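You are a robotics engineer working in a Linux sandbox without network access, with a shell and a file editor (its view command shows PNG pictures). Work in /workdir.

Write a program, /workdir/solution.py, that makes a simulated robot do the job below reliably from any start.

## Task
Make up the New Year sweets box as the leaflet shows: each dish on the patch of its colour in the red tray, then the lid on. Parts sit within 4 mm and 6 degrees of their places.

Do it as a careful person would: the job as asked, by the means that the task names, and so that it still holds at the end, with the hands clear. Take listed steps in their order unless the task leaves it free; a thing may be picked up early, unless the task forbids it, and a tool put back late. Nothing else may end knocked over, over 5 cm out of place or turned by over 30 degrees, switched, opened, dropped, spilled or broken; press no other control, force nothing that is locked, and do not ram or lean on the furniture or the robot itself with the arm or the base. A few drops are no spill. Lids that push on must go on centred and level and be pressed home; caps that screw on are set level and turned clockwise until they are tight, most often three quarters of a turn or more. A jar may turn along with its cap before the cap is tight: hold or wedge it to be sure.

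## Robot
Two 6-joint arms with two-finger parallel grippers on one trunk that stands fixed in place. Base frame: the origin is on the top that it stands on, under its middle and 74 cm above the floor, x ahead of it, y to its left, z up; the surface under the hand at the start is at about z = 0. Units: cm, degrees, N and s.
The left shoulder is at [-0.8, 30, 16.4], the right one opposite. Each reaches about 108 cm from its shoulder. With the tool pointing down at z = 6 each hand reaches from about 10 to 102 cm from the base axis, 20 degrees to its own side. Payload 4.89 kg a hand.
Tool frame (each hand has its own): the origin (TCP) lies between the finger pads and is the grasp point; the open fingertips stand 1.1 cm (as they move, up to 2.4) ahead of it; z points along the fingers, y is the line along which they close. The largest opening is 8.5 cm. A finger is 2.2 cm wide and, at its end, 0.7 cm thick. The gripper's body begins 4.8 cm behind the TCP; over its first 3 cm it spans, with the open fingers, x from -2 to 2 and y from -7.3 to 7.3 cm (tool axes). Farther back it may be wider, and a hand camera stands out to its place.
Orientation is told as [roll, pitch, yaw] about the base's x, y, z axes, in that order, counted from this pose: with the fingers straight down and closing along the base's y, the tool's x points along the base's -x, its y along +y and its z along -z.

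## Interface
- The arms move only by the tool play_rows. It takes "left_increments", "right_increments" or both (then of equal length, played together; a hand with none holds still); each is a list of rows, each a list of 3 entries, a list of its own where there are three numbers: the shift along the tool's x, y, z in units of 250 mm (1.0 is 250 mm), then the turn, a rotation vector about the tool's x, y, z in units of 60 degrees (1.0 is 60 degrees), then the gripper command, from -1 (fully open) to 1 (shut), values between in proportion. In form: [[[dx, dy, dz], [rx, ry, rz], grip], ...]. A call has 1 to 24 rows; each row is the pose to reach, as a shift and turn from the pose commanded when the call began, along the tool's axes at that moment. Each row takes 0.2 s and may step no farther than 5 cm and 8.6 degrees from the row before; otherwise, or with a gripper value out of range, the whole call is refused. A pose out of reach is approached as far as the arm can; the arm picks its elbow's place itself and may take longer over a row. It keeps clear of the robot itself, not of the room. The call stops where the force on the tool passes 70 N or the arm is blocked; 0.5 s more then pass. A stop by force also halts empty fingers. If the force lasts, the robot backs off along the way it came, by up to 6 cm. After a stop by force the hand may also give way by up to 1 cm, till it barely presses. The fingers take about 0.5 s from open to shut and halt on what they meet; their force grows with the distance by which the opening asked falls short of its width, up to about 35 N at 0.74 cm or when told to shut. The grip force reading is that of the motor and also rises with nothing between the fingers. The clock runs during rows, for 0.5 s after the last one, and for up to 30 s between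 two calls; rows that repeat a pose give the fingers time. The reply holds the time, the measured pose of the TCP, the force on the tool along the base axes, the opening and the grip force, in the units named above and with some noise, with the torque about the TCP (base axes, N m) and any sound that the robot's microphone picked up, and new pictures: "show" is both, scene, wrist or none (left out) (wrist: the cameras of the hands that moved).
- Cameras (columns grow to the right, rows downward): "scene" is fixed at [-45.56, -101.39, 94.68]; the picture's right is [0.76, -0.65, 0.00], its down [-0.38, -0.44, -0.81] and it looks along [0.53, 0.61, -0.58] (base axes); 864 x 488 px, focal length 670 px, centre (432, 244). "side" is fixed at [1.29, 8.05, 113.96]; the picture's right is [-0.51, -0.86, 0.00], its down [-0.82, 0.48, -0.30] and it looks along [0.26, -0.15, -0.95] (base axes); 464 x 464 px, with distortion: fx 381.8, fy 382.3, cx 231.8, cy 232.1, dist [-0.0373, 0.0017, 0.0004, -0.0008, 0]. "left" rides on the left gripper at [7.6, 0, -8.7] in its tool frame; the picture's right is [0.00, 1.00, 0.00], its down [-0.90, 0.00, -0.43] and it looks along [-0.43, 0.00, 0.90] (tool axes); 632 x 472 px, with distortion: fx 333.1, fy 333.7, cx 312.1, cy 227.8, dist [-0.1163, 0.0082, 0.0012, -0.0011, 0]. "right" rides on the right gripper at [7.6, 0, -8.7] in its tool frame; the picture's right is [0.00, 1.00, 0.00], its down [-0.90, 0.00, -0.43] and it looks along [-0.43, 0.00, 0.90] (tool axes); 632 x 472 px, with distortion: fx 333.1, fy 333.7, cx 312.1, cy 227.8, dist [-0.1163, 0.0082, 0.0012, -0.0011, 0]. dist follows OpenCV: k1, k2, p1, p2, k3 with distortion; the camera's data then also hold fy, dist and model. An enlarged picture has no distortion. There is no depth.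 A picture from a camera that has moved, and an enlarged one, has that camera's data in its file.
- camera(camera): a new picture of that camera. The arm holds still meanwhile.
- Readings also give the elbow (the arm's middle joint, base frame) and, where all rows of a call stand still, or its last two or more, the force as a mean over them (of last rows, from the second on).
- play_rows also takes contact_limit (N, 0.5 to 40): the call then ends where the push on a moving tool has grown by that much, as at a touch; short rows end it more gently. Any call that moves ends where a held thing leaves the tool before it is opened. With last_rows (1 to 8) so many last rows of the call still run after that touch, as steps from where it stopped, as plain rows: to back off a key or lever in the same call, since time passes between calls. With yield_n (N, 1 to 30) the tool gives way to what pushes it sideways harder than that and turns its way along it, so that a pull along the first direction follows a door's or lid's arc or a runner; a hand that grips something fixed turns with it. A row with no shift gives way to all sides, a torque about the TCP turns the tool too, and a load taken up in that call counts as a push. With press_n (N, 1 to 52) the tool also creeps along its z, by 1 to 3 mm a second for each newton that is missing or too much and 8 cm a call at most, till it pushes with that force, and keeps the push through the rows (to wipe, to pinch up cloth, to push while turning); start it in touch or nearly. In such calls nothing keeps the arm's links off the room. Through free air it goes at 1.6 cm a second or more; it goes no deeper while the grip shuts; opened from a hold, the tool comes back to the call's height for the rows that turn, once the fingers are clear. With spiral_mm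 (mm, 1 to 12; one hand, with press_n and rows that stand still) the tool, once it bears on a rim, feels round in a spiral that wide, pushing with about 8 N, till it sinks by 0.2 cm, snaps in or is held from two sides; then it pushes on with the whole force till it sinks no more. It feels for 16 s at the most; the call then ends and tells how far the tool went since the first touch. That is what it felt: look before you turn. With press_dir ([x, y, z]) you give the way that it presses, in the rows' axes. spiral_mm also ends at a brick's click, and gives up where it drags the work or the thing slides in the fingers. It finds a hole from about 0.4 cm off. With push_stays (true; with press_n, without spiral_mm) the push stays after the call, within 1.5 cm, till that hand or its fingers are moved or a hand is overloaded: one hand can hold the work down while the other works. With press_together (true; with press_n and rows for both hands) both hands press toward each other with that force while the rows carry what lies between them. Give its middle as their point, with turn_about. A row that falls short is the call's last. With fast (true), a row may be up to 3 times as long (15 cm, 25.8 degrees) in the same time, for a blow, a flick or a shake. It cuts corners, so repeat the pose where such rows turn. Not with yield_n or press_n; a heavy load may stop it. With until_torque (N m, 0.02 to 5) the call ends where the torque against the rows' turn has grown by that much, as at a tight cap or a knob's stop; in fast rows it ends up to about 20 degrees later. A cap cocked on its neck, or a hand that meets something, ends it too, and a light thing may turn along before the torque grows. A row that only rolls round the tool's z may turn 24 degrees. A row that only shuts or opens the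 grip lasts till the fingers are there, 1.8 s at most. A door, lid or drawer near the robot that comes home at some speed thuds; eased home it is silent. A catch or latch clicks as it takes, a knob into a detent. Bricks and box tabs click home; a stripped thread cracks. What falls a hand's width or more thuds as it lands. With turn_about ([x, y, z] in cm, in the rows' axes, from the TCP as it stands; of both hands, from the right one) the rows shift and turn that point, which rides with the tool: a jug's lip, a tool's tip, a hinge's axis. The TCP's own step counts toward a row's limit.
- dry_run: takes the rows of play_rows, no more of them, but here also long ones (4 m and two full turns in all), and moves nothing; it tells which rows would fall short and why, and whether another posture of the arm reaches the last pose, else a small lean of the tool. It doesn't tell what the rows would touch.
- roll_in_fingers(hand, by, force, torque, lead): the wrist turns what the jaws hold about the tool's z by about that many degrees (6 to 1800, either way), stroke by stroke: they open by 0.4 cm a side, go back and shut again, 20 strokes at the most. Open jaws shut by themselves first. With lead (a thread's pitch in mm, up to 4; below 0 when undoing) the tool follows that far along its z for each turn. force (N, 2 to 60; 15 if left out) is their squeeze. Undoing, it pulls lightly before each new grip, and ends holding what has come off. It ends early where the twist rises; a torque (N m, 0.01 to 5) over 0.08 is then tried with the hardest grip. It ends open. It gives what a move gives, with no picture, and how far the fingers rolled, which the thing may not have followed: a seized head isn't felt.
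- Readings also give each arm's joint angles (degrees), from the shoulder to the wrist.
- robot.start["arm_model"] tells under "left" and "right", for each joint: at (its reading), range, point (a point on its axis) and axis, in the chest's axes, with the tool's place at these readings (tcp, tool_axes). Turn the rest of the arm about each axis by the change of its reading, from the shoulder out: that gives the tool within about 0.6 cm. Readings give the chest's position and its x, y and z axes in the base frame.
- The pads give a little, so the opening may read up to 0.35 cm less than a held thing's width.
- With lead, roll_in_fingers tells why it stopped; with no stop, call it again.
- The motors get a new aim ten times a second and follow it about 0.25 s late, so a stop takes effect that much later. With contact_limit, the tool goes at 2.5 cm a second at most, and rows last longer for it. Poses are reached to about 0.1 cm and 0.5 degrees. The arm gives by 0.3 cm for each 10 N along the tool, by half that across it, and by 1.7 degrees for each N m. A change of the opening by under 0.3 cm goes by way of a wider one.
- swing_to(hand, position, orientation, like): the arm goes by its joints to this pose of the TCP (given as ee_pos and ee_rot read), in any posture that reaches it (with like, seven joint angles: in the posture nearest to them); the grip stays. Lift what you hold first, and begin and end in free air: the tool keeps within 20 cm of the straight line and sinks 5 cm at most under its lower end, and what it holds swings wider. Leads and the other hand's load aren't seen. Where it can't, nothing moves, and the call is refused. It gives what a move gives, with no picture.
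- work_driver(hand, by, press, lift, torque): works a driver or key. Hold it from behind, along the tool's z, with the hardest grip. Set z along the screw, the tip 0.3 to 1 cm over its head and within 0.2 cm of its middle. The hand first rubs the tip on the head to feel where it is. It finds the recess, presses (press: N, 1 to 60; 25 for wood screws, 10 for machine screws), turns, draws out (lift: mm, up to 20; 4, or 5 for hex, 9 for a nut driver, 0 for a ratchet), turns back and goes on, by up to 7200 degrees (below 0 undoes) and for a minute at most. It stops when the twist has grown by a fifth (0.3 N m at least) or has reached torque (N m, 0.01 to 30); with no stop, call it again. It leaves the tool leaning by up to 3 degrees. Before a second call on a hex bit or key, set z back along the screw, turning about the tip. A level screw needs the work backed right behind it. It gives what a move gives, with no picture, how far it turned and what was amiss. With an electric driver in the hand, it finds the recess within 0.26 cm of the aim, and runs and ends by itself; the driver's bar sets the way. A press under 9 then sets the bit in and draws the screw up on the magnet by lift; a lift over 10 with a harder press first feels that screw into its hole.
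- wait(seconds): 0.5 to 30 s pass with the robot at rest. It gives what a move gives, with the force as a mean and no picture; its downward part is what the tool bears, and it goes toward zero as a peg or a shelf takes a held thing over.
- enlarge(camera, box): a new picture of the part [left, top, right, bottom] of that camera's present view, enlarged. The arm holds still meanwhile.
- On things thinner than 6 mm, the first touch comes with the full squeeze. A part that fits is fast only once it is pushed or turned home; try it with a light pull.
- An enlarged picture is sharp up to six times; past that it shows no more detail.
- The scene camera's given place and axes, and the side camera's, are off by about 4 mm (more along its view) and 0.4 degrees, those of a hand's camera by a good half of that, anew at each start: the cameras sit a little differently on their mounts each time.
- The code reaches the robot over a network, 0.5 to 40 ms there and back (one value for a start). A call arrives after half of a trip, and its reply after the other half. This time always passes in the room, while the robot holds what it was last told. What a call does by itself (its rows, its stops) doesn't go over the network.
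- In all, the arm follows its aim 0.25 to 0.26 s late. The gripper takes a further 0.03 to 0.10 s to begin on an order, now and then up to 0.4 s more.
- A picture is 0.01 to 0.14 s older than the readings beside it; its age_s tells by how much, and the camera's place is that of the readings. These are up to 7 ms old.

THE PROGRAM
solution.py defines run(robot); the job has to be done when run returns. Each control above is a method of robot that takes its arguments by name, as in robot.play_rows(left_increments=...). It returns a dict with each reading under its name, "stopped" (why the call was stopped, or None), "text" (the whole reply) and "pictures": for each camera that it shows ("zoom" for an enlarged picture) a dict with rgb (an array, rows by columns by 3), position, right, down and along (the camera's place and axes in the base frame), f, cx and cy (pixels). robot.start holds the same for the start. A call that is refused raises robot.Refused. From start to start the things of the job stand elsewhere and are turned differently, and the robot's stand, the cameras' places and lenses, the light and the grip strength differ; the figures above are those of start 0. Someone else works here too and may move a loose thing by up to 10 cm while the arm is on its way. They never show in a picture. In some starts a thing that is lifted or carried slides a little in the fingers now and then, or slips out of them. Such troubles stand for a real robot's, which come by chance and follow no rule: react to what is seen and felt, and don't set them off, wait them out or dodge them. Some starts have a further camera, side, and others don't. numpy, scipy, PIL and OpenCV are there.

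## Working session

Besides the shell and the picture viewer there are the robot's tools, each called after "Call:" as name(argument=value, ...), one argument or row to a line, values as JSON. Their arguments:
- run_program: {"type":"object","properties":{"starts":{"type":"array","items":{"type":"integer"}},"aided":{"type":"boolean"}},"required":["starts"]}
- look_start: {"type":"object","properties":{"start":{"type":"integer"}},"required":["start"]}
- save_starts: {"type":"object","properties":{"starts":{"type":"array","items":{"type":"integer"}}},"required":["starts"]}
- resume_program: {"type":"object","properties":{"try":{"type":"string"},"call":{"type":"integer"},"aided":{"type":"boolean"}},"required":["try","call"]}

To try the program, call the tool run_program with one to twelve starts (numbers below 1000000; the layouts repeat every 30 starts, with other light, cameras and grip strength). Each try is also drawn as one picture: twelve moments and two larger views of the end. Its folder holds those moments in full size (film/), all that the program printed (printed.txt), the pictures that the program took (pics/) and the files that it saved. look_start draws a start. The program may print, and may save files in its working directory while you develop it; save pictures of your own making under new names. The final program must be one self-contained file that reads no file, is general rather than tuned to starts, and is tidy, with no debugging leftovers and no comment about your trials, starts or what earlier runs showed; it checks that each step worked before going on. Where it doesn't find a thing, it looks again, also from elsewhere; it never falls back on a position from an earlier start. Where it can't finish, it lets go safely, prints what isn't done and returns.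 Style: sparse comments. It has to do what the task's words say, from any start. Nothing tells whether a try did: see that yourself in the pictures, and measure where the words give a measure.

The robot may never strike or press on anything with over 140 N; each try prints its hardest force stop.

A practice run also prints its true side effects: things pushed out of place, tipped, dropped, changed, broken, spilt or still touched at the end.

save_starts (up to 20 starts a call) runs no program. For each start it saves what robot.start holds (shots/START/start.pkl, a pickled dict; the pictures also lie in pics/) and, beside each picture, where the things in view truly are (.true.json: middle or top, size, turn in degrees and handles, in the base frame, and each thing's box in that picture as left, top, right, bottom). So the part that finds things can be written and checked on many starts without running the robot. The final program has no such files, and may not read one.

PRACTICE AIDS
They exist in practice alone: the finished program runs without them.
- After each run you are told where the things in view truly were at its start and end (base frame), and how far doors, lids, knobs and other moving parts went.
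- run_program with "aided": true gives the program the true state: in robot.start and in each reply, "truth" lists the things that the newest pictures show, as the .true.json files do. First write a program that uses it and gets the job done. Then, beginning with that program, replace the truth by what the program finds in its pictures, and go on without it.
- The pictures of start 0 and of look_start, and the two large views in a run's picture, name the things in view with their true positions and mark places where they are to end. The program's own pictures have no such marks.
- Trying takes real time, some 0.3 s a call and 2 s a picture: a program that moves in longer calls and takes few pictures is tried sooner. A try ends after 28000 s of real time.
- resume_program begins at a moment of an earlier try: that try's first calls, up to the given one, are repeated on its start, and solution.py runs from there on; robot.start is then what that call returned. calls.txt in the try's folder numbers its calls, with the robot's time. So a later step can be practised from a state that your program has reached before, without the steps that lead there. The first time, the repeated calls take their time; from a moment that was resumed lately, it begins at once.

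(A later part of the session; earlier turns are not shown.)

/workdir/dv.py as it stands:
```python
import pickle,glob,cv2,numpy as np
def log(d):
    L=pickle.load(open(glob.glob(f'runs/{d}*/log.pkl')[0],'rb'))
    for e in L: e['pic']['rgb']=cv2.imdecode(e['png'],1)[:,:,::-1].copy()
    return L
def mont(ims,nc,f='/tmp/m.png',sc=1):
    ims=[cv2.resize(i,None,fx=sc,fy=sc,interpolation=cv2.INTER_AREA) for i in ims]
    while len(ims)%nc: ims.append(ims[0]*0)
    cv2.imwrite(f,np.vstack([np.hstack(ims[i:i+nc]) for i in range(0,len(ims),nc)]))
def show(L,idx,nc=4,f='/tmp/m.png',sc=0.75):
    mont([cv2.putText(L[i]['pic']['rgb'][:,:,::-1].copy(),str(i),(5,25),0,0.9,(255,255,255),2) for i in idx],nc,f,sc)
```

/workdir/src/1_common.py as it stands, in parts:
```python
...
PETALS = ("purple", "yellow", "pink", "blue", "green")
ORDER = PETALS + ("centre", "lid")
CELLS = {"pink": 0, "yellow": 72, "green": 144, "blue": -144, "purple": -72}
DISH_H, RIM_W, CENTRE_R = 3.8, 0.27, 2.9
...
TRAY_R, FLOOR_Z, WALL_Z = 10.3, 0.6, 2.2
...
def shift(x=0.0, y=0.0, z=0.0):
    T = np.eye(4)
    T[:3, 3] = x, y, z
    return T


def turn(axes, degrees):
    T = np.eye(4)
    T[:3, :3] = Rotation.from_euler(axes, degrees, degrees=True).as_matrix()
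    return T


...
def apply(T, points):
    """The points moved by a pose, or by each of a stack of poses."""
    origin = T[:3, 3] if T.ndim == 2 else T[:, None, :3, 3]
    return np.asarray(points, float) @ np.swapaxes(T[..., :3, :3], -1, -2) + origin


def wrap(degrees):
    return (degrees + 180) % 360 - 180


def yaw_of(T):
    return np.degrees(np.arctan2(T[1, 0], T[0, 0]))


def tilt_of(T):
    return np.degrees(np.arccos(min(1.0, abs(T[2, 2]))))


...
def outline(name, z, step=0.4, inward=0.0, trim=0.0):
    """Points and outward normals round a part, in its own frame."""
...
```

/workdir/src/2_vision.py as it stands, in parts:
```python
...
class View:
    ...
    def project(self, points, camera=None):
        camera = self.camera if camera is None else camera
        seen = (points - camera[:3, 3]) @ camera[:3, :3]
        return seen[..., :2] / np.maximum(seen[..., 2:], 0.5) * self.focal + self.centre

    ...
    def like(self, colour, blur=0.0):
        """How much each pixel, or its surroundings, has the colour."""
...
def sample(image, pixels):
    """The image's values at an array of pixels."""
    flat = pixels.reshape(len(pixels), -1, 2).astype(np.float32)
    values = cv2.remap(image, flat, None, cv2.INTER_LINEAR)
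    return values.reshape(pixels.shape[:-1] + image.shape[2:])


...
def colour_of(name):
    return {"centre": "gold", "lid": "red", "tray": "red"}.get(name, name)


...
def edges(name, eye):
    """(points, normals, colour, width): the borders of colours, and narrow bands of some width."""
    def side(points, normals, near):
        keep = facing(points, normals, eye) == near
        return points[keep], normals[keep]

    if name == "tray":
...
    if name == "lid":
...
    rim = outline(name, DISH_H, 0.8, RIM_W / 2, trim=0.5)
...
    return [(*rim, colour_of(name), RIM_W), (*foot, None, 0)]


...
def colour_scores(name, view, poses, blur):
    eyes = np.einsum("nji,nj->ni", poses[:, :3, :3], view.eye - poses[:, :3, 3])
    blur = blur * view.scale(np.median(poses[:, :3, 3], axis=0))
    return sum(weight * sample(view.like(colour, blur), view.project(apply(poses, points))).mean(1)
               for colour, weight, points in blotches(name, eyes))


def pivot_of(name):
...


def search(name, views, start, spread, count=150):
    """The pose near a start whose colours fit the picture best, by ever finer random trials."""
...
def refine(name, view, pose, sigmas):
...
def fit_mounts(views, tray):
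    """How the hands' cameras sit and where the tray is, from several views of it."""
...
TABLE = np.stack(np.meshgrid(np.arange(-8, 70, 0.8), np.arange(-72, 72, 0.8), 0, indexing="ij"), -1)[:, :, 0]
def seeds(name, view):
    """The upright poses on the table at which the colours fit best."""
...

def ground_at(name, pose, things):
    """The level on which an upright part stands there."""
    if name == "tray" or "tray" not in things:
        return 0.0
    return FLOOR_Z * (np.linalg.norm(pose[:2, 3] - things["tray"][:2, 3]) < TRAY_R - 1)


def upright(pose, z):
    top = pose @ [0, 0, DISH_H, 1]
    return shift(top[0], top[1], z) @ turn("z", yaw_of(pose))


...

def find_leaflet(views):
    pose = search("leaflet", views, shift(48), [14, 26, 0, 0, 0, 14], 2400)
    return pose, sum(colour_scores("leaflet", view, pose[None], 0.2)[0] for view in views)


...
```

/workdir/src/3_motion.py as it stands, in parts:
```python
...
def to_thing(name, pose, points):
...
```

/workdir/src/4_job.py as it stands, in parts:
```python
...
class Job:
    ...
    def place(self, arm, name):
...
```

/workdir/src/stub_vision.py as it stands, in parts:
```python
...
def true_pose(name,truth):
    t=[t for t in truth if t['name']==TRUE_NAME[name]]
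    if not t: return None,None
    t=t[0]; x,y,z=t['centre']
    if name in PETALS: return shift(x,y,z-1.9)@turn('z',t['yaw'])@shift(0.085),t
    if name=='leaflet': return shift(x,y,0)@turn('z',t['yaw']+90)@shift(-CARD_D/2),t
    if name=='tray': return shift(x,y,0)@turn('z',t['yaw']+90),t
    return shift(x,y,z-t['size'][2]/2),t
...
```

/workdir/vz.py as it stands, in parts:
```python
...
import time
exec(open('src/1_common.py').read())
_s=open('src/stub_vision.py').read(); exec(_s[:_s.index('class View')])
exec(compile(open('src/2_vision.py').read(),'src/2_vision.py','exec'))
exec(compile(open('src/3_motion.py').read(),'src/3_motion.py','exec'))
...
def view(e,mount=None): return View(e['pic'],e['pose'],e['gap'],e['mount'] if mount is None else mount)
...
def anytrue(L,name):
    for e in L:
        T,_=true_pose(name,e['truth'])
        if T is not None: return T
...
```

```bash
cd /workdir; python3 - <<'E'
s=open('src/2_vision.py').read()
a=s.index("def ground_at"); b=s.index("def find_leaflet")
s=s[:a]+'''def upright(name, pose, things):
    """The pose set level on what is under it, table or tray, with its top kept in place."""
    x, y, _ = (pose @ pivot_of(name))[:3, 3]
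    in_tray = name != "tray" and "tray" in things and np.hypot(*(things["tray"][:2, 3] - (x, y))) < TRAY_R - 1
    return shift(x, y, FLOOR_Z * in_tray) @ turn("z", yaw_of(pose))


def askew(name, pose, things):
    return tilt_of(pose) > 3.2 or abs(pose[2, 3] - upright(name, pose, things)[2, 3]) > 0.3


def propped(name, pose, things):
    """Whether another thing is there to hold a part up so."""
    foot = apply(pose, outline(name, 0.0, 1.0)[0])
    gaps = [to_thing(key, at, foot).min() for key, at in things.items() if key != name]
    return foot[:, 2].min() > -0.8 and min(gaps, default=9) < 1.0


def askew_starts(name, view):
    """Rough poses at the thickest blobs of a part's colour, some way above the table."""
    above = sample(view.like(colour_of(name), 1.5), view.project(TABLE + pivot_of(name)[:3, 3] + [0, 0, 2]))
    blobs = cv2.GaussianBlur(above, (0, 0), 1.5 if name == "lid" else 3) - cv2.GaussianBlur(above, (0, 0), 7)
    tops = (blobs == cv2.dilate(blobs, np.ones((7, 7), np.uint8))) & (blobs > 0.03)
    places = TABLE[tops][np.argsort(-blobs[tops])[:3]]
    return [shift(x, y, 2) @ turn("z", yaw) for x, y, _ in places for yaw in range(0, 360, 60 if name in PETALS else 360)]


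def find(name, view, things, closely=False):
    """A thing's pose, if it is to be seen; closely, also one that lies askew on another."""
    spin = name not in ROUND

    def fit_upright(start):
        pose = search(name, [view], upright(name, start, things), [1, 1, 0, 0, 0, 15 * spin])
        if colour_scores(name, view, pose[None], 0.1)[0] < 0.3:
            return pose, 0.0
        return refine(name, view, pose, [1, 1, 0, 0, 0, 10 * spin])

    def fit_freely(start, reach=0.0, count=600):
        if reach:
            start = search(name, [view], start, reach * np.array([1, 1, 0.8, 14, 14, 12 * spin]), count)
        return refine(name, view, start, [1, 1, 0.6, 5, 5, 10 * spin])

    def best(fits):
        return max(fits, key=lambda fit: fit[1], default=(None, 0.0))

    known = [things[name]] if name in things else []
    pose, merit = best(map(fit_upright, known + seeds(name, view)))
    if closely:
        fits = [fit_freely(pose)] if merit else []
        fits += [fit_freely(T, 1.0) for T in known + [pose] * bool(merit) if propped(name, T, things)]
        if max(merit, best(fits)[1]) < 2:
            fits += [fit_freely(T, 3.0, 2400) for T in askew_starts(name, view)]
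        free, free_merit = best(fit for fit in fits if propped(name, fit[0], things) or not askew(name, fit[0], things))
        if free_merit > max(0.6, merit) and askew(name, free, things):
            return free,free_merit,merit
        if free_merit > 1 > merit:
            pose, merit = fit_upright(free)
        return (pose if merit > 1 else None),free_merit,merit
    return pose if merit > 1 else None


def fit_held(name, view, guess):
    """The pose of a part in the fingers, which close along its x axis; None if it is not there."""
    spin = name in PETALS
    starts = guess, search(name, [view], guess, [0.2, 1.5, 1.2, 15, 2, 15 * spin], 600)
    fits = [refine(name, view, start, [0.08, 0.6, 0.5, 1.5, 0.6, 5 * spin]) for start in starts]
    pose, merit = fits[1] if fits[1][1] > 1.25 * fits[0][1] else fits[0]
    return pose if merit > 0.3 else None


'''+s[b:]
s=s.replace('''    foot = side(*outline(name, 0.2, 0.8, trim=0.5), True)
    return [(*rim, colour_of(name), RIM_W), (*foot, None, 0)]''','''    foot = side(*outline(name, 0.2, 0.8, trim=0.5), True)
    return [(*rim, colour_of(name), RIM_W)] + [(*foot, None, 0)] * (name in PETALS)''')
open('src/2_vision.py','w').write(s)
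c=open('src/1_common.py').read()
c=c.replace('ORDER = PETALS + ("centre", "lid")','ROUND = ("centre", "lid")\nORDER = PETALS + ROUND')
open('src/1_common.py','w').write(c)
E
cat > t14.py <<'E'
from vz import *
import sys
for d in sys.argv[1:]:
    L=log(d); V={}
    for e in L:
        if 'calibrate' in e['stack'] and len(e['done'])<3: V.setdefault(e['arm'],[]).append(view(e))
    M=fit_mounts(V,anytrue(L,'tray'))[0]
    for i,e in enumerate(L):
        n=e['part']
        if not n or 'note' not in e['stack'] or e['arm'] not in M: continue
        v=view(e,M[e['arm']]); T,t=true_pose(n,e['truth']); t0=time.time()
        th=dict(e['things']); th[n]=upright(n,th[n],th)
        P,fm,m=find(n,v,th,True)
        if P is None: print(d[9:],i,n,'NONE %.1f %.1f'%(fm,m),t['centre'],t['tilt'],'%.1fs'%(time.time()-t0)); continue
        c=P@[-0.085*(n in PETALS),0,3.6 if n=='lid' else 1.9,1]; er=c[:3]-t['centre']; dy=wrap(yaw_of(P)-t['yaw'])*(n in PETALS)
        if abs(er).max()>0.13 or abs(dy)>1.2 or tilt_of(P)>0.5 or t['tilt'] or m<2 or T[2,3]>0.3:
            F,_=refine(n,v,P,[1,1,.6,5,5,10*(n in PETALS)])
            print(d[9:],i,n,'merit %.1f %.1f'%(fm,m),'err',er,'yaw %.1f'%dy,'tilt %.1f/%d'%(tilt_of(P),t['tilt']),'z',t['centre'][2],'free %.2f %.1f'%(F[2,3]-P[2,3],tilt_of(F)),'%.1fs'%(time.time()-t0))
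E
export OMP_NUM_THREADS=1 OPENBLAS_NUM_THREADS=1; python3 t14.py 013_start6 013_start8 013_start1 > /tmp/o1 2>&1 & python3 t14.py 013_start0 013_start19 013_start26; wait; cat /tmp/o1
```

```text
0 15 purple merit 5.4 6.0 err [-0.   -0.02  0.  ] yaw -0.6 tilt 0.0/0 z 2.5 free 0.18 2.3 0.6s
0 17 yellow merit 4.4 4.5 err [-0.39 -1.22  0.  ] yaw 0.1 tilt 0.0/0 z 1.9 free 0.05 0.4 0.4s
0 24 yellow merit 6.7 6.8 err [-0.07  0.07 -0.  ] yaw 0.4 tilt 0.0/0 z 2.5 free 0.05 1.7 1.2s
0 30 pink merit 4.3 4.2 err [0.01 0.06 0.  ] yaw 0.1 tilt 0.0/0 z 2.5 free 0.10 0.8 0.8s
0 42 blue merit 3.8 4.1 err [-0.02  0.04  0.  ] yaw -0.2 tilt 0.0/0 z 2.5 free 0.18 1.9 0.9s
0 63 lid merit 4.0 3.9 err [-0.1   0.02 -0.  ] yaw 0.0 tilt 0.0/0 z 4.2 free -0.02 0.1 0.6s
19 24 purple merit 5.7 5.6 err [-0.04 -0.08  0.  ] yaw -0.1 tilt 0.0/0 z 2.5 free 0.04 1.1 0.8s
19 28 yellow merit 0.0 1.0 err [ 0.05 -0.05 -0.  ] yaw -0.1 tilt 0.0/0 z 1.9 free -0.71 3.2 0.4s
19 29 yellow merit 0.0 1.5 err [ 0.06 -0.04 -0.  ] yaw -0.8 tilt 0.0/0 z 1.9 free -0.59 2.3 0.4s
19 35 yellow merit 5.8 6.4 err [-0.02  0.05 -0.  ] yaw 0.0 tilt 0.0/0 z 2.5 free 0.15 1.9 0.7s
19 41 pink merit 4.6 4.7 err [-0.01 -0.08  0.  ] yaw -0.1 tilt 0.0/0 z 2.5 free 0.19 2.1 0.7s
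19 49 blue merit 3.2 3.0 err [-0.05  0.1  -0.  ] yaw 0.4 tilt 0.0/0 z 2.5 free -0.02 1.9 0.7s
19 61 green merit 5.0 4.9 err [ 0.04  0.01 -0.  ] yaw 0.5 tilt 0.0/0 z 2.5 free -0.01 0.4 0.7s
19 67 centre merit 4.0 4.0 err [-0.05 -0.01  0.  ] yaw -0.0 tilt 0.0/0 z 2.5 free 0.03 0.2 0.3s
19 69 lid merit 2.2 2.0 err [-0.05 -0.02  0.  ] yaw 0.0 tilt 0.0/0 z 3.6 free 0.04 0.9 0.4s
19 73 lid merit 4.1 4.1 err [-0.06 -0.1   0.  ] yaw 0.0 tilt 0.0/0 z 4.2 free 0.01 0.3 0.7s
26 17 purple merit 6.1 6.4 err [-0.01 -0.05  0.  ] yaw 0.3 tilt 0.0/0 z 2.5 free 0.17 1.9 0.6s
26 32 yellow merit 5.8 6.6 err [-0.02 -0.03  0.  ] yaw -0.5 tilt 0.0/0 z 2.5 free 0.20 2.7 0.8s
26 42 pink merit 5.5 5.3 err [-0.01  0.01  0.  ] yaw -0.4 tilt 0.0/0 z 2.5 free 0.10 0.7 0.8s
26 50 blue merit 3.4 3.6 err [ 0.03 -0.07  0.  ] yaw -0.4 tilt 0.0/0 z 2.5 free 0.17 1.2 0.6s
26 56 green merit 5.6 5.6 err [ 0.05 -0.01  0.  ] yaw -0.2 tilt 0.0/0 z 2.5 free 0.06 1.2 0.7s
26 64 centre merit 3.7 3.4 err [-0.36  0.1  -0.13] yaw -0.0 tilt 9.1/0 z 2.5 free 0.19 9.4 0.4s
26 70 lid merit 4.1 4.1 err [-0.12 -0.07  0.  ] yaw -0.0 tilt 0.0/0 z 4.2 free 0.02 0.3 0.6s
6 14 purple merit 5.8 6.5 err [ 0.05 -0.02  0.  ] yaw 0.7 tilt 0.0/0 z 2.5 free 0.22 2.3 0.6s
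6 26 yellow merit 6.9 7.0 err [ 0.03  0.03 -0.  ] yaw -0.1 tilt 0.0/0 z 2.5 free 0.07 1.4 0.9s
6 43 pink merit 2.9 0.0 err [ 0.01 -0.04  0.09] yaw -0.5 tilt 47.3/46 z 4.6 free 0.00 47.3 5.9s
6 44 pink merit 0.7 0.0 err [ 0.01 -0.16  0.27] yaw -1.0 tilt 47.1/46 z 4.6 free 0.00 47.1 5.3s
6 45 pink NONE 0.0 0.0 [39.0, 10.7, 4.6] 46 3.1s
6 46 pink NONE 0.5 0.0 [39.0, 10.9, 4.5] 46 5.6s
6 47 pink NONE 0.0 0.0 [39.0, 10.9, 4.5] 46 3.1s
6 48 pink NONE 0.0 0.0 [39.1, 10.9, 4.5] 52 4.9s
6 49 pink NONE 0.0 0.0 [39.1, 10.9, 4.5] 52 2.8s
6 50 pink NONE 0.0 0.0 [39.1, 10.8, 4.5] 53 5.1s
6 51 pink NONE 0.0 0.0 [39.1, 10.8, 4.5] 53 3.0s
6 52 pink NONE 0.1 0.0 [39.1, 10.6, 4.5] 54 4.9s
6 53 pink NONE 0.0 0.0 [39.1, 10.6, 4.5] 54 2.7s
6 54 pink NONE 0.0 0.0 [39.1, 10.6, 4.5] 54 4.6s
6 55 pink NONE 0.0 0.0 [39.1, 10.6, 4.5] 54 2.8s
6 56 pink NONE 0.0 0.0 [39.2, 10.5, 4.5] 55 7.0s
6 57 pink NONE 0.0 0.0 [39.2, 10.5, 4.5] 55 2.7s
6 58 pink NONE 0.0 0.0 [39.2, 10.5, 4.5] 55 6.4s
6 59 pink NONE 0.0 0.0 [39.2, 10.5, 4.5] 55 2.4s
6 60 pink NONE 0.0 0.0 [39.2, 10.5, 4.5] 56 6.5s
6 61 pink NONE 0.0 0.0 [39.2, 10.5, 4.5] 56 2.6s
8 14 purple merit 6.0 5.9 err [-0.08 -0.02 -0.  ] yaw 0.3 tilt 0.0/0 z 2.5 free 0.01 1.7 0.6s
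1 15 purple merit 6.2 6.2 err [ 0.03  0.01 -0.  ] yaw 0.4 tilt 0.0/0 z 2.5 free -0.01 0.3 0.7s
1 23 yellow merit 5.2 5.4 err [ 0.    0.03 -0.  ] yaw -0.3 tilt 0.0/0 z 2.5 free 0.10 1.9 0.5s
```

```bash
cd /workdir && cat mk.sh && wc -l src/*.py && cat src/1_common.py
```

```text
#!/bin/bash
cd /workdir; cat src/1_common.py src/2_vision.py src/3_motion.py src/4_job.py "$@" > solution.py; python3 -m py_compile solution.py
  133 src/1_common.py
  415 src/2_vision.py
  280 src/3_motion.py
  379 src/4_job.py
   42 src/dev.py
   10 src/probe.py
   29 src/stub_vision.py
 1288 total
"""Makes up the New Year sweets box: five petal dishes, the centre dish, the lid.

Lengths are in cm. Poses are 4x4 matrices in the base frame; a part's frame has its
origin in its underside, and a petal's x axis points away from the tray's centre.
"""
import functools
import itertools

import cv2
import numpy as np
from scipy.optimize import least_squares
from scipy.spatial.transform import Rotation

PETALS = ("purple", "yellow", "pink", "blue", "green")
ROUND = ("centre", "lid")
ORDER = PETALS + ROUND
CELLS = {"pink": 0, "yellow": 72, "green": 144, "blue": -144, "purple": -72}

DISH_H, RIM_W, CENTRE_R = 3.8, 0.27, 2.9
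PETAL_IN, PETAL_MID, PETAL_OUT, PETAL_INSET = 3.47, 6.0, 8.8, 0.3
HALF_CELL = np.radians(36)
TRAY_R, FLOOR_Z, WALL_Z = 10.3, 0.6, 2.2
LID_R, LID_H, DISC_R, DISC_Z, KNOB_R, KNOB_Z = 9.8, 4.4, 2.02, 4.8, 1.35, 7.2
CARD_W, CARD_D, CARD_H, CARD_SLOPE = 42.0, 19.3, 26.5, 0.5

DOWN = np.diag([-1.0, 1.0, -1.0, 1.0])
FULL_GAP = 8.5
CAMERA_AT, CAMERA_RAY = np.array([7.6, 0, -8.7]), np.array([-0.2, 0, 0.98])


class Failed(Exception):
    """A step did not work out; it may be tried anew."""


def shift(x=0.0, y=0.0, z=0.0):
    T = np.eye(4)
    T[:3, 3] = x, y, z
    return T


def turn(axes, degrees):
    T = np.eye(4)
    T[:3, :3] = Rotation.from_euler(axes, degrees, degrees=True).as_matrix()
    return T


def twist(v):
    """Pose from a shift and a rotation vector in degrees; a stack of them from a stack."""
    v = np.asarray(v, float)
    T = np.zeros(v.shape[:-1] + (4, 4))
    T[..., :3, :3] = Rotation.from_rotvec(v[..., 3:], degrees=True).as_matrix()
    T[..., :3, 3], T[..., 3, 3] = v[..., :3], 1
    return T


def apply(T, points):
    """The points moved by a pose, or by each of a stack of poses."""
    origin = T[:3, 3] if T.ndim == 2 else T[:, None, :3, 3]
    return np.asarray(points, float) @ np.swapaxes(T[..., :3, :3], -1, -2) + origin


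def wrap(degrees):
    return (degrees + 180) % 360 - 180


def yaw_of(T):
    return np.degrees(np.arctan2(T[1, 0], T[0, 0]))


def tilt_of(T):
    return np.degrees(np.arccos(min(1.0, abs(T[2, 2]))))


def apart(A, B):
    """Distance and angle between two poses."""
    angle = Rotation.from_matrix(A[:3, :3].T @ B[:3, :3]).magnitude()
    return np.linalg.norm(A[:3, 3] - B[:3, 3]), np.degrees(angle)


def at_height(T, z):
    return shift(z=z - T[2, 3]) @ T


def turned_like(T, other):
    """The same pose of a round thing, turned about its own axis to match the other."""
    return T @ turn("z", yaw_of(np.linalg.inv(T) @ other))


def to_segment(points, a, b):
    d = b - a
    t = np.clip(((points - a) * d).sum(-1) / (d * d).sum(-1), 0, 1)
    return np.linalg.norm(points - a - t[..., None] * d, axis=-1)


def tip_reach(gap):
    """How far the fingertips stand ahead of the TCP."""
    return float(np.interp(gap, [0, 2.5, 4.2, 5.6, 6.8, 8.5], [2.37, 2.4, 2.25, 1.97, 1.66, 1.08]))


def circle(radius, z, count):
    """Points and outward normals."""
    a = np.arange(count) * 2 * np.pi / count
    normals = np.stack([np.cos(a), np.sin(a), 0 * a], 1)
    return radius * normals + [0, 0, z], normals


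def sector(inner, outer, inset, z, step, trim=0.0):
    """Points and outward normals round a fifth of a ring, its sides moved in by inset."""
    points, normals = [], []
    for radius, sign in ((inner, -1), (outer, 1)):
        half = HALF_CELL - np.arcsin(inset / radius) - trim / radius
        a = np.linspace(-half, half, int(2 * half * radius / step) + 2)
        out = np.stack([np.cos(a), np.sin(a), 0 * a], 1)
        points.append(radius * out)
        normals.append(sign * out)
    for sign in (-1, 1):
        along = np.array([np.cos(HALF_CELL), sign * np.sin(HALF_CELL), 0])
        out = np.array([-np.sin(HALF_CELL), sign * np.cos(HALF_CELL), 0])
        r = np.linspace(inner + trim, outer - trim, int((outer - inner) / step) + 2)
        points.append(r[:, None] * along - inset * out)
        normals.append(np.tile(out, (len(r), 1)))
    return np.vstack(points) + [0, 0, z], np.vstack(normals)


@functools.cache
def outline(name, z, step=0.4, inward=0.0, trim=0.0):
    """Points and outward normals round a part, in its own frame."""
    if name in PETALS:
        points, normals = sector(PETAL_IN + inward, PETAL_OUT - inward,
                                 PETAL_INSET + inward, z, step, trim)
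        return points - [PETAL_MID, 0, 0], normals
    radius = (CENTRE_R if name == "centre" else LID_R) - inward
    return circle(radius, z, int(2 * np.pi * radius / step))
```

```bash
cd /workdir && cat src/2_vision.py
```

```text
# ---------------------------------------------------------------- pictures

# Each colour is a stretch in the plane (log R/G, log G/B), with a tolerance.
COLOURS = {
    "green": ((-0.22, 0.35), (-0.8, 0.95), 0.17),
    "blue": ((-0.17, -0.12), (-0.9, -0.45), 0.13),
    "purple": ((0.2, -0.3), (0.55, -0.8), 0.14),
    "pink": ((0.28, -0.03), (0.55, 0.0), 0.1),
    "yellow": ((0.12, 0.75), (0.25, 2.4), 0.13),
    "gold": ((0.15, 0.68), (0.4, 1.8), 0.13),
    "red": ((0.75, 0.1), (2.0, 0.3), 0.2),
    "wood": ((0.15, 0.25), (0.25, 0.42), 0.06),
    "white": ((-0.03, 0.03), (0.03, 0.12), 0.05),
}
BORDER = 70


def chroma(rgb):
    logs = np.log(rgb + 8.0)
    return logs[..., :2] - logs[..., 1:]


def likeness(hue, colour):
    (x, y), (far_x, far_y), tolerance = COLOURS[colour]
    dx, dy, u, v = far_x - x, far_y - y, hue[..., 0] - x, hue[..., 1] - y
    t = np.clip((u * dx + v * dy) / (dx * dx + dy * dy), 0, 1)
    return np.exp(-np.minimum(((u - t * dx) ** 2 + (v - t * dy) ** 2) / (2 * tolerance ** 2), 12))


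def finger_hulls(gap):
    """Convex shapes, in the tool frame, that cover what the hand hides from its camera."""
    y, tip = gap / 2, tip_reach(gap)
    pad = np.array([(1.1, y + 0.15, tip - 0.3), (1.1, y + 0.75, tip - 0.3), (1.0, y + 1.4, tip - 1.3),
                    (1.1, y + 1.4, tip - 3.8), (1.1, y + 0.15, tip - 3.8)])
    link = np.array([(1.3, y + 0.2, tip - 3.9), (1.3, y + 1.8, tip - 3.8), (1.4, 5 + y, -5.3),
                     (1.9, 7.0, -7.0), (1.9, 0.45 * y, -6.5)])
    body = np.array([(2.5, -2.5, -5.9), (2.5, 2.5, -5.9), (2.5, 2.5, -7.5), (2.5, -2.5, -7.5)])
    return pad, link, pad * [1, -1, 1], link * [1, -1, 1], body


class View:
    """A hand camera's picture without its distortion and its colour cast."""

    def __init__(self, picture, tool, gap, mount):
        self.given = shift(*picture["position"])
        self.given[:3, :3] = np.transpose([picture[axis] for axis in ("right", "down", "along")])
        self.camera = self.given @ twist(mount)
        self.tool = tool
        lens = np.array([[picture["f"], 0, picture["cx"]],
                         [0, picture.get("fy", picture["f"]), picture["cy"]], [0, 0, 1]])
        plain = lens + [[0, 0, BORDER], [0, 0, BORDER], [0, 0, 0]]
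        self.focal, self.centre = np.diag(plain)[:2], plain[:2, 2]
        rgb = picture["rgb"].astype(np.float32)
        size = rgb.shape[1] + 2 * BORDER, rgb.shape[0] + 2 * BORDER
        maps = cv2.initUndistortRectifyMap(lens, np.array(picture.get("dist", [0.0] * 5)), None,
                                           plain, size, cv2.CV_32FC1)
        clear = cv2.remap(np.ones(rgb.shape[:2], np.uint8), *maps, cv2.INTER_NEAREST)
        for hull in finger_hulls(gap):
            cv2.fillConvexPoly(clear, cv2.convexHull(self.project(apply(tool, hull)).astype(np.int32)), 0)
        self.clear = cv2.erode(clear, np.ones((5, 5), np.uint8)).astype(np.float32)

        red, blue = np.moveaxis(chroma(rgb[::3, ::3]), -1, 0)
        wood = (red > 0.08) & (red < 0.4) & (blue > 0.15) & (blue < 0.6)
        if wood.mean() > 0.05:
            rgb *= np.exp(np.float32([0.2 - np.median(red[wood]), 0, np.median(blue[wood]) - 0.33]))
        self.rgb = np.maximum(cv2.remap(rgb, *maps, cv2.INTER_CUBIC, borderMode=cv2.BORDER_REPLICATE), 0)
        self.hue = chroma(cv2.GaussianBlur(self.rgb, (0, 0), 0.8))
        self.likenesses = {}

    @property
    def eye(self):
        return self.camera[:3, 3]

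    def project(self, points, camera=None):
        camera = self.camera if camera is None else camera
        seen = (points - camera[:3, 3]) @ camera[:3, :3]
        return seen[..., :2] / np.maximum(seen[..., 2:], 0.5) * self.focal + self.centre

    def on_level(self, pixels, z):
        """Where the rays through the pixels meet the level z."""
        rays = (np.asarray(pixels, float) - self.centre) / self.focal @ self.camera[:3, :2].T + self.camera[:3, 2]
        return self.eye + rays * (z - self.eye[2]) / np.minimum(rays[..., 2:], -0.05)

    def scale(self, point):
        """Pixels to a cm there."""
        return self.focal[0] / max(1.0, (point - self.eye) @ self.camera[:3, 2])

    def like(self, colour, blur=0.0):
        """How much each pixel, or its surroundings, has the colour."""
        key = colour, round(blur)
        if key not in self.likenesses:
            if key[1]:
                self.likenesses[key] = np.sqrt(cv2.GaussianBlur(self.like(colour) ** 2, (0, 0), key[1]))
            elif colour == "any":
                self.likenesses[key] = np.max([self.like(name) for name in PETALS], axis=0)
            else:
                self.likenesses[key] = likeness(self.hue, colour) * self.clear
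        return self.likenesses[key]


def sample(image, pixels):
    """The image's values at an array of pixels."""
    flat = pixels.reshape(len(pixels), -1, 2).astype(np.float32)
    values = cv2.remap(image, flat, None, cv2.INTER_LINEAR)
    return values.reshape(pixels.shape[:-1] + image.shape[2:])


# ---------------------------------------------------------------- what things look like

def colour_of(name):
    return {"centre": "gold", "lid": "red", "tray": "red"}.get(name, name)


@functools.cache
def patch(name, inward=0.0):
    """Points and outward normals round a coloured patch, in the tray's frame."""
    points, normals = sector(4.13 + inward, 7.92 - inward, 1.0 + inward, FLOOR_Z, 0.8, trim=0.45)
    cell = turn("z", CELLS[name])
    return apply(cell, points), apply(cell, normals)


def card_border(side):
    """Points just outside (1) or inside (-1) the lower edges of the leaflet's face."""
    points = []
    for d in side * np.array([0.5, 1.2, 3.0]):
        up = max(0, -d)
        points += [(CARD_SLOPE * up - max(0, d), y, up) for y in np.linspace(-19, 19, 14)]
        points += [(CARD_SLOPE * z, k * (CARD_W / 2 + d), z) for z in (1, 3, 5, 7, 9) for k in (-1, 1)]
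    return np.array(points)


def facing(points, normals, eye):
    return ((eye[..., None, :] - points) * normals).sum(-1) > 0


def lowered(points, normals, eye, drop):
    """The points of a top edge, those on the eye's side moved down the wall."""
    return points - facing(points, normals, eye)[..., None] * [0, 0, drop]


def blotches(name, eyes):
    """(colour, weight, points): where a thing shows a colour, and where it does not."""
    colour = colour_of(name)
    if name == "tray":
        return [(key, 0.14, patch(key, 0.6)[0]) for key in PETALS] + [
            (colour, 0.3, circle(9.6, 1.2, 30)[0]), (colour, -0.3, circle(11.3, 1.2, 30)[0])]
    if name == "leaflet":
        return [("wood", 0.5, card_border(1)), ("wood", -0.5, card_border(-1)), ("white", 0.2, card_border(-1))]
    if name == "lid":
        disc = circle(1.7, DISC_Z, 16)
        return [(colour, 0.3, circle(0.5, KNOB_Z, 6)[0]),
                (colour, 0.4, lowered(*circle(1.1, KNOB_Z, 16), eyes, 1.6)),
                (colour, -0.7, lowered(*circle(1.8, KNOB_Z, 16), eyes, KNOB_Z - DISC_Z)),
                ("gold", 0.3, disc[0] * np.where(facing(*disc, eyes)[..., None], 1, [-1, -1, 1]))]
    rim, normals = outline(name, DISH_H, 0.9, RIM_W / 2)
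    outside = colour, -0.5, lowered(rim + 0.8 * normals, normals, eyes, DISH_H)
    inside = outline(name, DISH_H - 0.5, 0.9, 1.3)[0]
    if name == "centre":
        return [(colour, 0.55, rim), (colour, 0.45, np.vstack([inside, inside * [0.5, 0.5, 1]])), outside]
    return [(colour, 0.75, rim), (colour, 0.25, lowered(rim, normals, eyes, 2.2)), outside, ("any", -0.7, inside)]


def edges(name, eye):
    """(points, normals, colour, width): the borders of colours, and narrow bands of some width."""
    def side(points, normals, near):
        keep = facing(points, normals, eye) == near
        return points[keep], normals[keep]

    if name == "tray":
        return [(*patch(key), key, 0) for key in PETALS] + [(*circle(1.96, FLOOR_Z, 12), "gold", 0)]
    if name == "lid":
        return [(*side(*circle(KNOB_R, KNOB_Z - 0.12, 16), False), "red", 0),
                (*side(*circle(DISC_R, DISC_Z - 0.08, 24), True), "gold", 0),
                (*circle(LID_R - 0.13, LID_H - 0.18, 40), None, 0.22)]
    rim = outline(name, DISH_H, 0.8, RIM_W / 2, trim=0.5)
    foot = side(*outline(name, 0.2, 0.8, trim=0.5), True)
    return [(*rim, colour_of(name), RIM_W)] + [(*foot, None, 0)] * (name in PETALS)


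# ---------------------------------------------------------------- fitting

def colour_scores(name, view, poses, blur):
    eyes = np.einsum("nji,nj->ni", poses[:, :3, :3], view.eye - poses[:, :3, 3])
    blur = blur * view.scale(np.median(poses[:, :3, 3], axis=0))
    return sum(weight * sample(view.like(colour, blur), view.project(apply(poses, points))).mean(1)
               for colour, weight, points in blotches(name, eyes))


def pivot_of(name):
    return shift(z={"leaflet": 0, "tray": FLOOR_Z, "lid": DISC_Z + 1}.get(name, DISH_H))


def search(name, views, start, spread, count=150):
    """The pose near a start whose colours fit the picture best, by ever finer random trials."""
    random, pivot = np.random.default_rng(0), pivot_of(name)
    poses = start[None]
    for k, blur in enumerate((0.4, 0.3, 0.2, 0.2, 0.1)):
        steps = pivot @ twist(random.uniform(-1, 1, (count, 6)) * spread * 0.6 ** k) @ np.linalg.inv(pivot)
        poses = np.concatenate([poses, poses[np.arange(count) % len(poses)] @ steps])
        scores = sum(colour_scores(name, view, poses, blur) for view in views)
        poses = poses[np.argsort(-scores)[:count // 30]]
    return poses[0]


class Profiles:
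    """For each short piece of a thing's edges: how far along its normal the picture has such an edge."""

    def __init__(self, name, view, pose, reach):
        eye = apply(np.linalg.inv(pose), view.eye)
        groups = [group for group in edges(name, eye) if len(group[0])]
        self.pixel = 1 / view.scale(apply(pose, groups[0][0].mean(0)))
        step = self.pixel / 3
        self.offsets = np.arange(-int(reach / step), int(reach / step) + 1) * step
        self.peaks, self.clear = map(np.concatenate, zip(*(self.scan(view, pose, *group) for group in groups)))
        points, normals = (np.vstack([group[k] for group in groups]) for k in (0, 1))
        across = np.cross(np.cross([0, 0, 1], normals), points - eye)
        self.across = across / (across * normals).sum(1, keepdims=True) @ pose[:3, :3].T
        self.points = apply(pose, points)
        self.telling = np.concatenate([np.full(len(group[0]), any(group[2:])) for group in groups])
        self.group = np.concatenate([np.full(len(group[0]), k) for k, group in enumerate(groups)])

    def scan(self, view, pose, points, normals, colour, width):
        step = self.offsets[1] - self.offsets[0]
        half = max(4, int(round(width / 2 / step))) if width else 0
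        pad = half + 9
        offsets = np.arange(-pad, len(self.offsets) + pad) * step + self.offsets[0]
        along = np.cross([0, 0, 1], normals)[:, None] * np.linspace(-0.24, 0.24, 5)[:, None]
        grid = (points[:, None] + offsets[:, None] * normals[:, None])[:, :, None] + along[:, None]
        pixels = view.project(apply(pose, grid))

        def at(values, k):
            return values[:, pad + k:pad + k + len(self.offsets)]

        def contrast(k):
            change = np.linalg.norm(at(rgb, k + 3) - at(rgb, k - 3), axis=-1)
            return change / (change + 0.25)

        rgb = sample(view.rgb, pixels).mean(2)
        rgb /= rgb.mean((1, 2), keepdims=True) + 10
        clear = sample(view.clear, pixels).min(2) > 0.9
        like = sample(view.like(colour), pixels).mean(2) if colour else np.ones(clear.shape)
        score = (contrast(-half) + contrast(half)) / 2
        peaks = score * (score >= cv2.dilate(score, np.ones((1, 7), np.uint8)))
        peaks *= at(like, 0 if width else -9) * at(clear, -pad) * at(clear, pad)
        peaks[:, [0, -1]] = 0
        return peaks, clear[:, [len(offsets) // 2 - pad, len(offsets) // 2 + pad]].all(1)

    def jacobian(self, frame):
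        """How the offsets change with a twist of the thing in that frame."""
        moments = np.cross(self.points - frame[:3, 3], self.across)
        return np.c_[self.across @ frame[:3, :3], np.radians(moments @ frame[:3, :3])]

    def match(self, expected, width):
        """The offsets of the edges near the expected ones, and how strong they are."""
        weights = self.peaks * np.exp(-0.5 * ((self.offsets - expected[:, None]) / width) ** 2)
        strength = weights.max(1)
        weights = weights ** 3
        return weights @ self.offsets / (weights.sum(1) + 1e-30), strength


def solve(scans, jacobians, sigmas, drift):
    """The change of the unknowns that lays the edges on those found; each strays by about its sigma."""
    change, stiffness = np.zeros(len(sigmas)), 1 / np.square(sigmas)
    for fraction in np.linspace(0, 1, 8):
        left, right = np.diag(stiffness), -stiffness * drift
        for scan, J in zip(scans, jacobians):
            width = (scan.offsets[-1] / 2) ** (1 - fraction) * (1.2 * scan.pixel) ** fraction
            found, strength = scan.match(J @ change, width)
            weighted = J.T * strength * 4 / width ** 2
            left, right = left + weighted @ J, right + weighted @ found
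        change = np.linalg.solve(left, right)
    return change


def refine(name, view, pose, sigmas):
    """Fits the thing's edges; returns the pose and a merit, which is over 1 for a true match."""
    drift, pivot = np.zeros(6), pivot_of(name)
    for reach in (0.6, 0.3, 0.2):
        scan = Profiles(name, view, pose, reach + 2 / view.scale(pose[:3, 3]))
        J = scan.jacobian(pose @ pivot)
        change = solve([scan], [J], np.maximum(sigmas, 1e-3), drift)
        pose, drift = pose @ pivot @ twist(change) @ np.linalg.inv(pivot), drift + change
    strength = scan.match(J @ change, scan.pixel + 0.03)[1]
    if scan.clear[scan.telling].mean() < 0.6:
        return pose, 0.0
    colours = max(0.0, colour_scores(name, view, pose[None], 0.05)[0])
    return pose, colours ** 2 * strength[scan.clear & scan.telling].mean() / (0.14 if name == "centre" else 0.085)


def fit_mounts(views, tray):
    """How the hands' cameras sit and where the tray is, from several views of it."""
    hands = sorted(views)
    sigmas = np.r_[2, 2, 0.02, 0.02, 0.02, 5, [0.25, 0.25, 0.25, 0.3, 0.3, 0.3] * len(hands)]
    drift = np.zeros(len(sigmas))
    for reach in (1.0, 0.5, 0.3, 0.3):
        scans, jacobians = [], []
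        for k, hand in enumerate(hands, 1):
            for view in views[hand]:
                view.camera = view.given @ twist(drift[6 * k:6 * k + 6])
                scan = Profiles("tray", view, tray, reach)
                J = np.zeros((len(scan.points), len(sigmas)))
                J[:, :6], J[:, 6 * k:6 * k + 6] = scan.jacobian(tray), -scan.jacobian(view.camera)
                scans.append(scan)
                jacobians.append(J)
        change = solve(scans, jacobians, sigmas, drift)
        tray, drift = tray @ twist(change[:6]), drift + change
    return {hand: drift[6 * k:6 * k + 6] for k, hand in enumerate(hands, 1)}, tray, scans


# ---------------------------------------------------------------- finding things

TABLE = np.stack(np.meshgrid(np.arange(-8, 70, 0.8), np.arange(-72, 72, 0.8), 0, indexing="ij"), -1)[:, :, 0]


def seeds(name, view):
    """The upright poses on the table at which the colours fit best."""
    colour, reach = {"tray": ("gold", 1), "lid": ("red", 1), "centre": ("gold", 2)}.get(name, (name, 7))
    above = sample(view.like(colour, 1.5), view.project(TABLE + pivot_of(name)[:3, 3]))
    places = TABLE[cv2.blur(above, (reach + 1,) * 2) > (0.1 if name in PETALS else 0.4)]
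    if not len(places):
        return []
    yaws = [0] if name in ("centre", "lid") else range(0, 360, 20)
    poses = np.concatenate([twist(np.c_[places, np.tile([0, 0, yaw], (len(places), 1))]) for yaw in yaws])
    scores = np.concatenate([colour_scores(name, view, part, 0.4)
                             for part in np.array_split(poses, len(poses) // 3000 + 1)])
    best, least = [], max(0.15, 0.6 * scores.max())
    while len(best) < 4 and scores.max() > least:
        best.append(poses[scores.argmax()])
        scores[np.linalg.norm(poses[:, :2, 3] - best[-1][:2, 3], axis=1) < 2.0] = 0
    return best


def upright(name, pose, things):
    """The pose set level on what is under it, table or tray, with its top kept in place."""
    x, y, _ = (pose @ pivot_of(name))[:3, 3]
    in_tray = name != "tray" and "tray" in things and np.hypot(*(things["tray"][:2, 3] - (x, y))) < TRAY_R - 1
    return shift(x, y, FLOOR_Z * in_tray) @ turn("z", yaw_of(pose))


def askew(name, pose, things):
    return tilt_of(pose) > 3.2 or abs(pose[2, 3] - upright(name, pose, things)[2, 3]) > 0.3


def propped(name, pose, things):
    """Whether another thing is there to hold a part up so."""
    foot = apply(pose, outline(name, 0.0, 1.0)[0])
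    gaps = [to_thing(key, at, foot).min() for key, at in things.items() if key != name]
    return foot[:, 2].min() > -0.8 and min(gaps, default=9) < 1.0


def askew_starts(name, view):
    """Rough poses at the thickest blobs of a part's colour, some way above the table."""
    above = sample(view.like(colour_of(name), 1.5), view.project(TABLE + pivot_of(name)[:3, 3] + [0, 0, 2]))
    blobs = cv2.GaussianBlur(above, (0, 0), 1.5 if name == "lid" else 3) - cv2.GaussianBlur(above, (0, 0), 7)
    tops = (blobs == cv2.dilate(blobs, np.ones((7, 7), np.uint8))) & (blobs > 0.03)
    places = TABLE[tops][np.argsort(-blobs[tops])[:3]]
    return [shift(x, y, 2) @ turn("z", yaw) for x, y, _ in places for yaw in range(0, 360, 60 if name in PETALS else 360)]


def find(name, view, things, closely=False):
    """A thing's pose, if it is to be seen; closely, also one that lies askew on another."""
    spin = name not in ROUND

    def fit_upright(start):
        pose = search(name, [view], upright(name, start, things), [1, 1, 0, 0, 0, 15 * spin])
        if colour_scores(name, view, pose[None], 0.1)[0] < 0.3:
            return pose, 0.0
        return refine(name, view, pose, [1, 1, 0, 0, 0, 10 * spin])

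    def fit_freely(start, reach=0.0, count=600):
        if reach:
            start = search(name, [view], start, reach * np.array([1, 1, 0.8, 14, 14, 12 * spin]), count)
        return refine(name, view, start, [1, 1, 0.6, 5, 5, 10 * spin])

    def best(fits):
        return max(fits, key=lambda fit: fit[1], default=(None, 0.0))

    known = [things[name]] if name in things else []
    pose, merit = best(map(fit_upright, known + seeds(name, view)))
    if closely:
        fits = [fit_freely(pose)] if merit else []
        fits += [fit_freely(T, 1.0) for T in known + [pose] * bool(merit) if propped(name, T, things)]
        if max(merit, best(fits)[1]) < 2:
            fits += [fit_freely(T, 3.0, 2400) for T in askew_starts(name, view)]
        free, free_merit = best(fit for fit in fits if propped(name, fit[0], things) or not askew(name, fit[0], things))
        if free_merit > max(0.6, merit) and askew(name, free, things):
            return free,free_merit,merit
        if free_merit > 1 > merit:
            pose, merit = fit_upright(free)
        return (pose if merit > 1 else None),free_merit,merit
    return pose if merit > 1 else None


def fit_held(name, view, guess):
    """The pose of a part in the fingers, which close along its x axis; None if it is not there."""
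    spin = name in PETALS
    starts = guess, search(name, [view], guess, [0.2, 1.5, 1.2, 15, 2, 15 * spin], 600)
    fits = [refine(name, view, start, [0.08, 0.6, 0.5, 1.5, 0.6, 5 * spin]) for start in starts]
    pose, merit = fits[1] if fits[1][1] > 1.25 * fits[0][1] else fits[0]
    return pose if merit > 0.3 else None


def find_leaflet(views):
    pose = search("leaflet", views, shift(48), [14, 26, 0, 0, 0, 14], 2400)
    return pose, sum(colour_scores("leaflet", view, pose[None], 0.2)[0] for view in views)


def table_corner(view):
    """How far ahead and to the left the table is seen to reach; walls may stand beyond."""
    grid = np.stack(np.meshgrid(np.arange(0, 90.0), np.arange(-60, 90.0), 0, indexing="ij"), -1)[:, :, 0]
    wood = (sample(view.like("wood", 2), view.project(grid)) > 0.4).astype(np.uint8)
    wood = cv2.morphologyEx(wood, cv2.MORPH_OPEN, np.ones((7, 7), np.uint8))
    return grid[wood > 0][:, :2].max(0, initial=-99)
```

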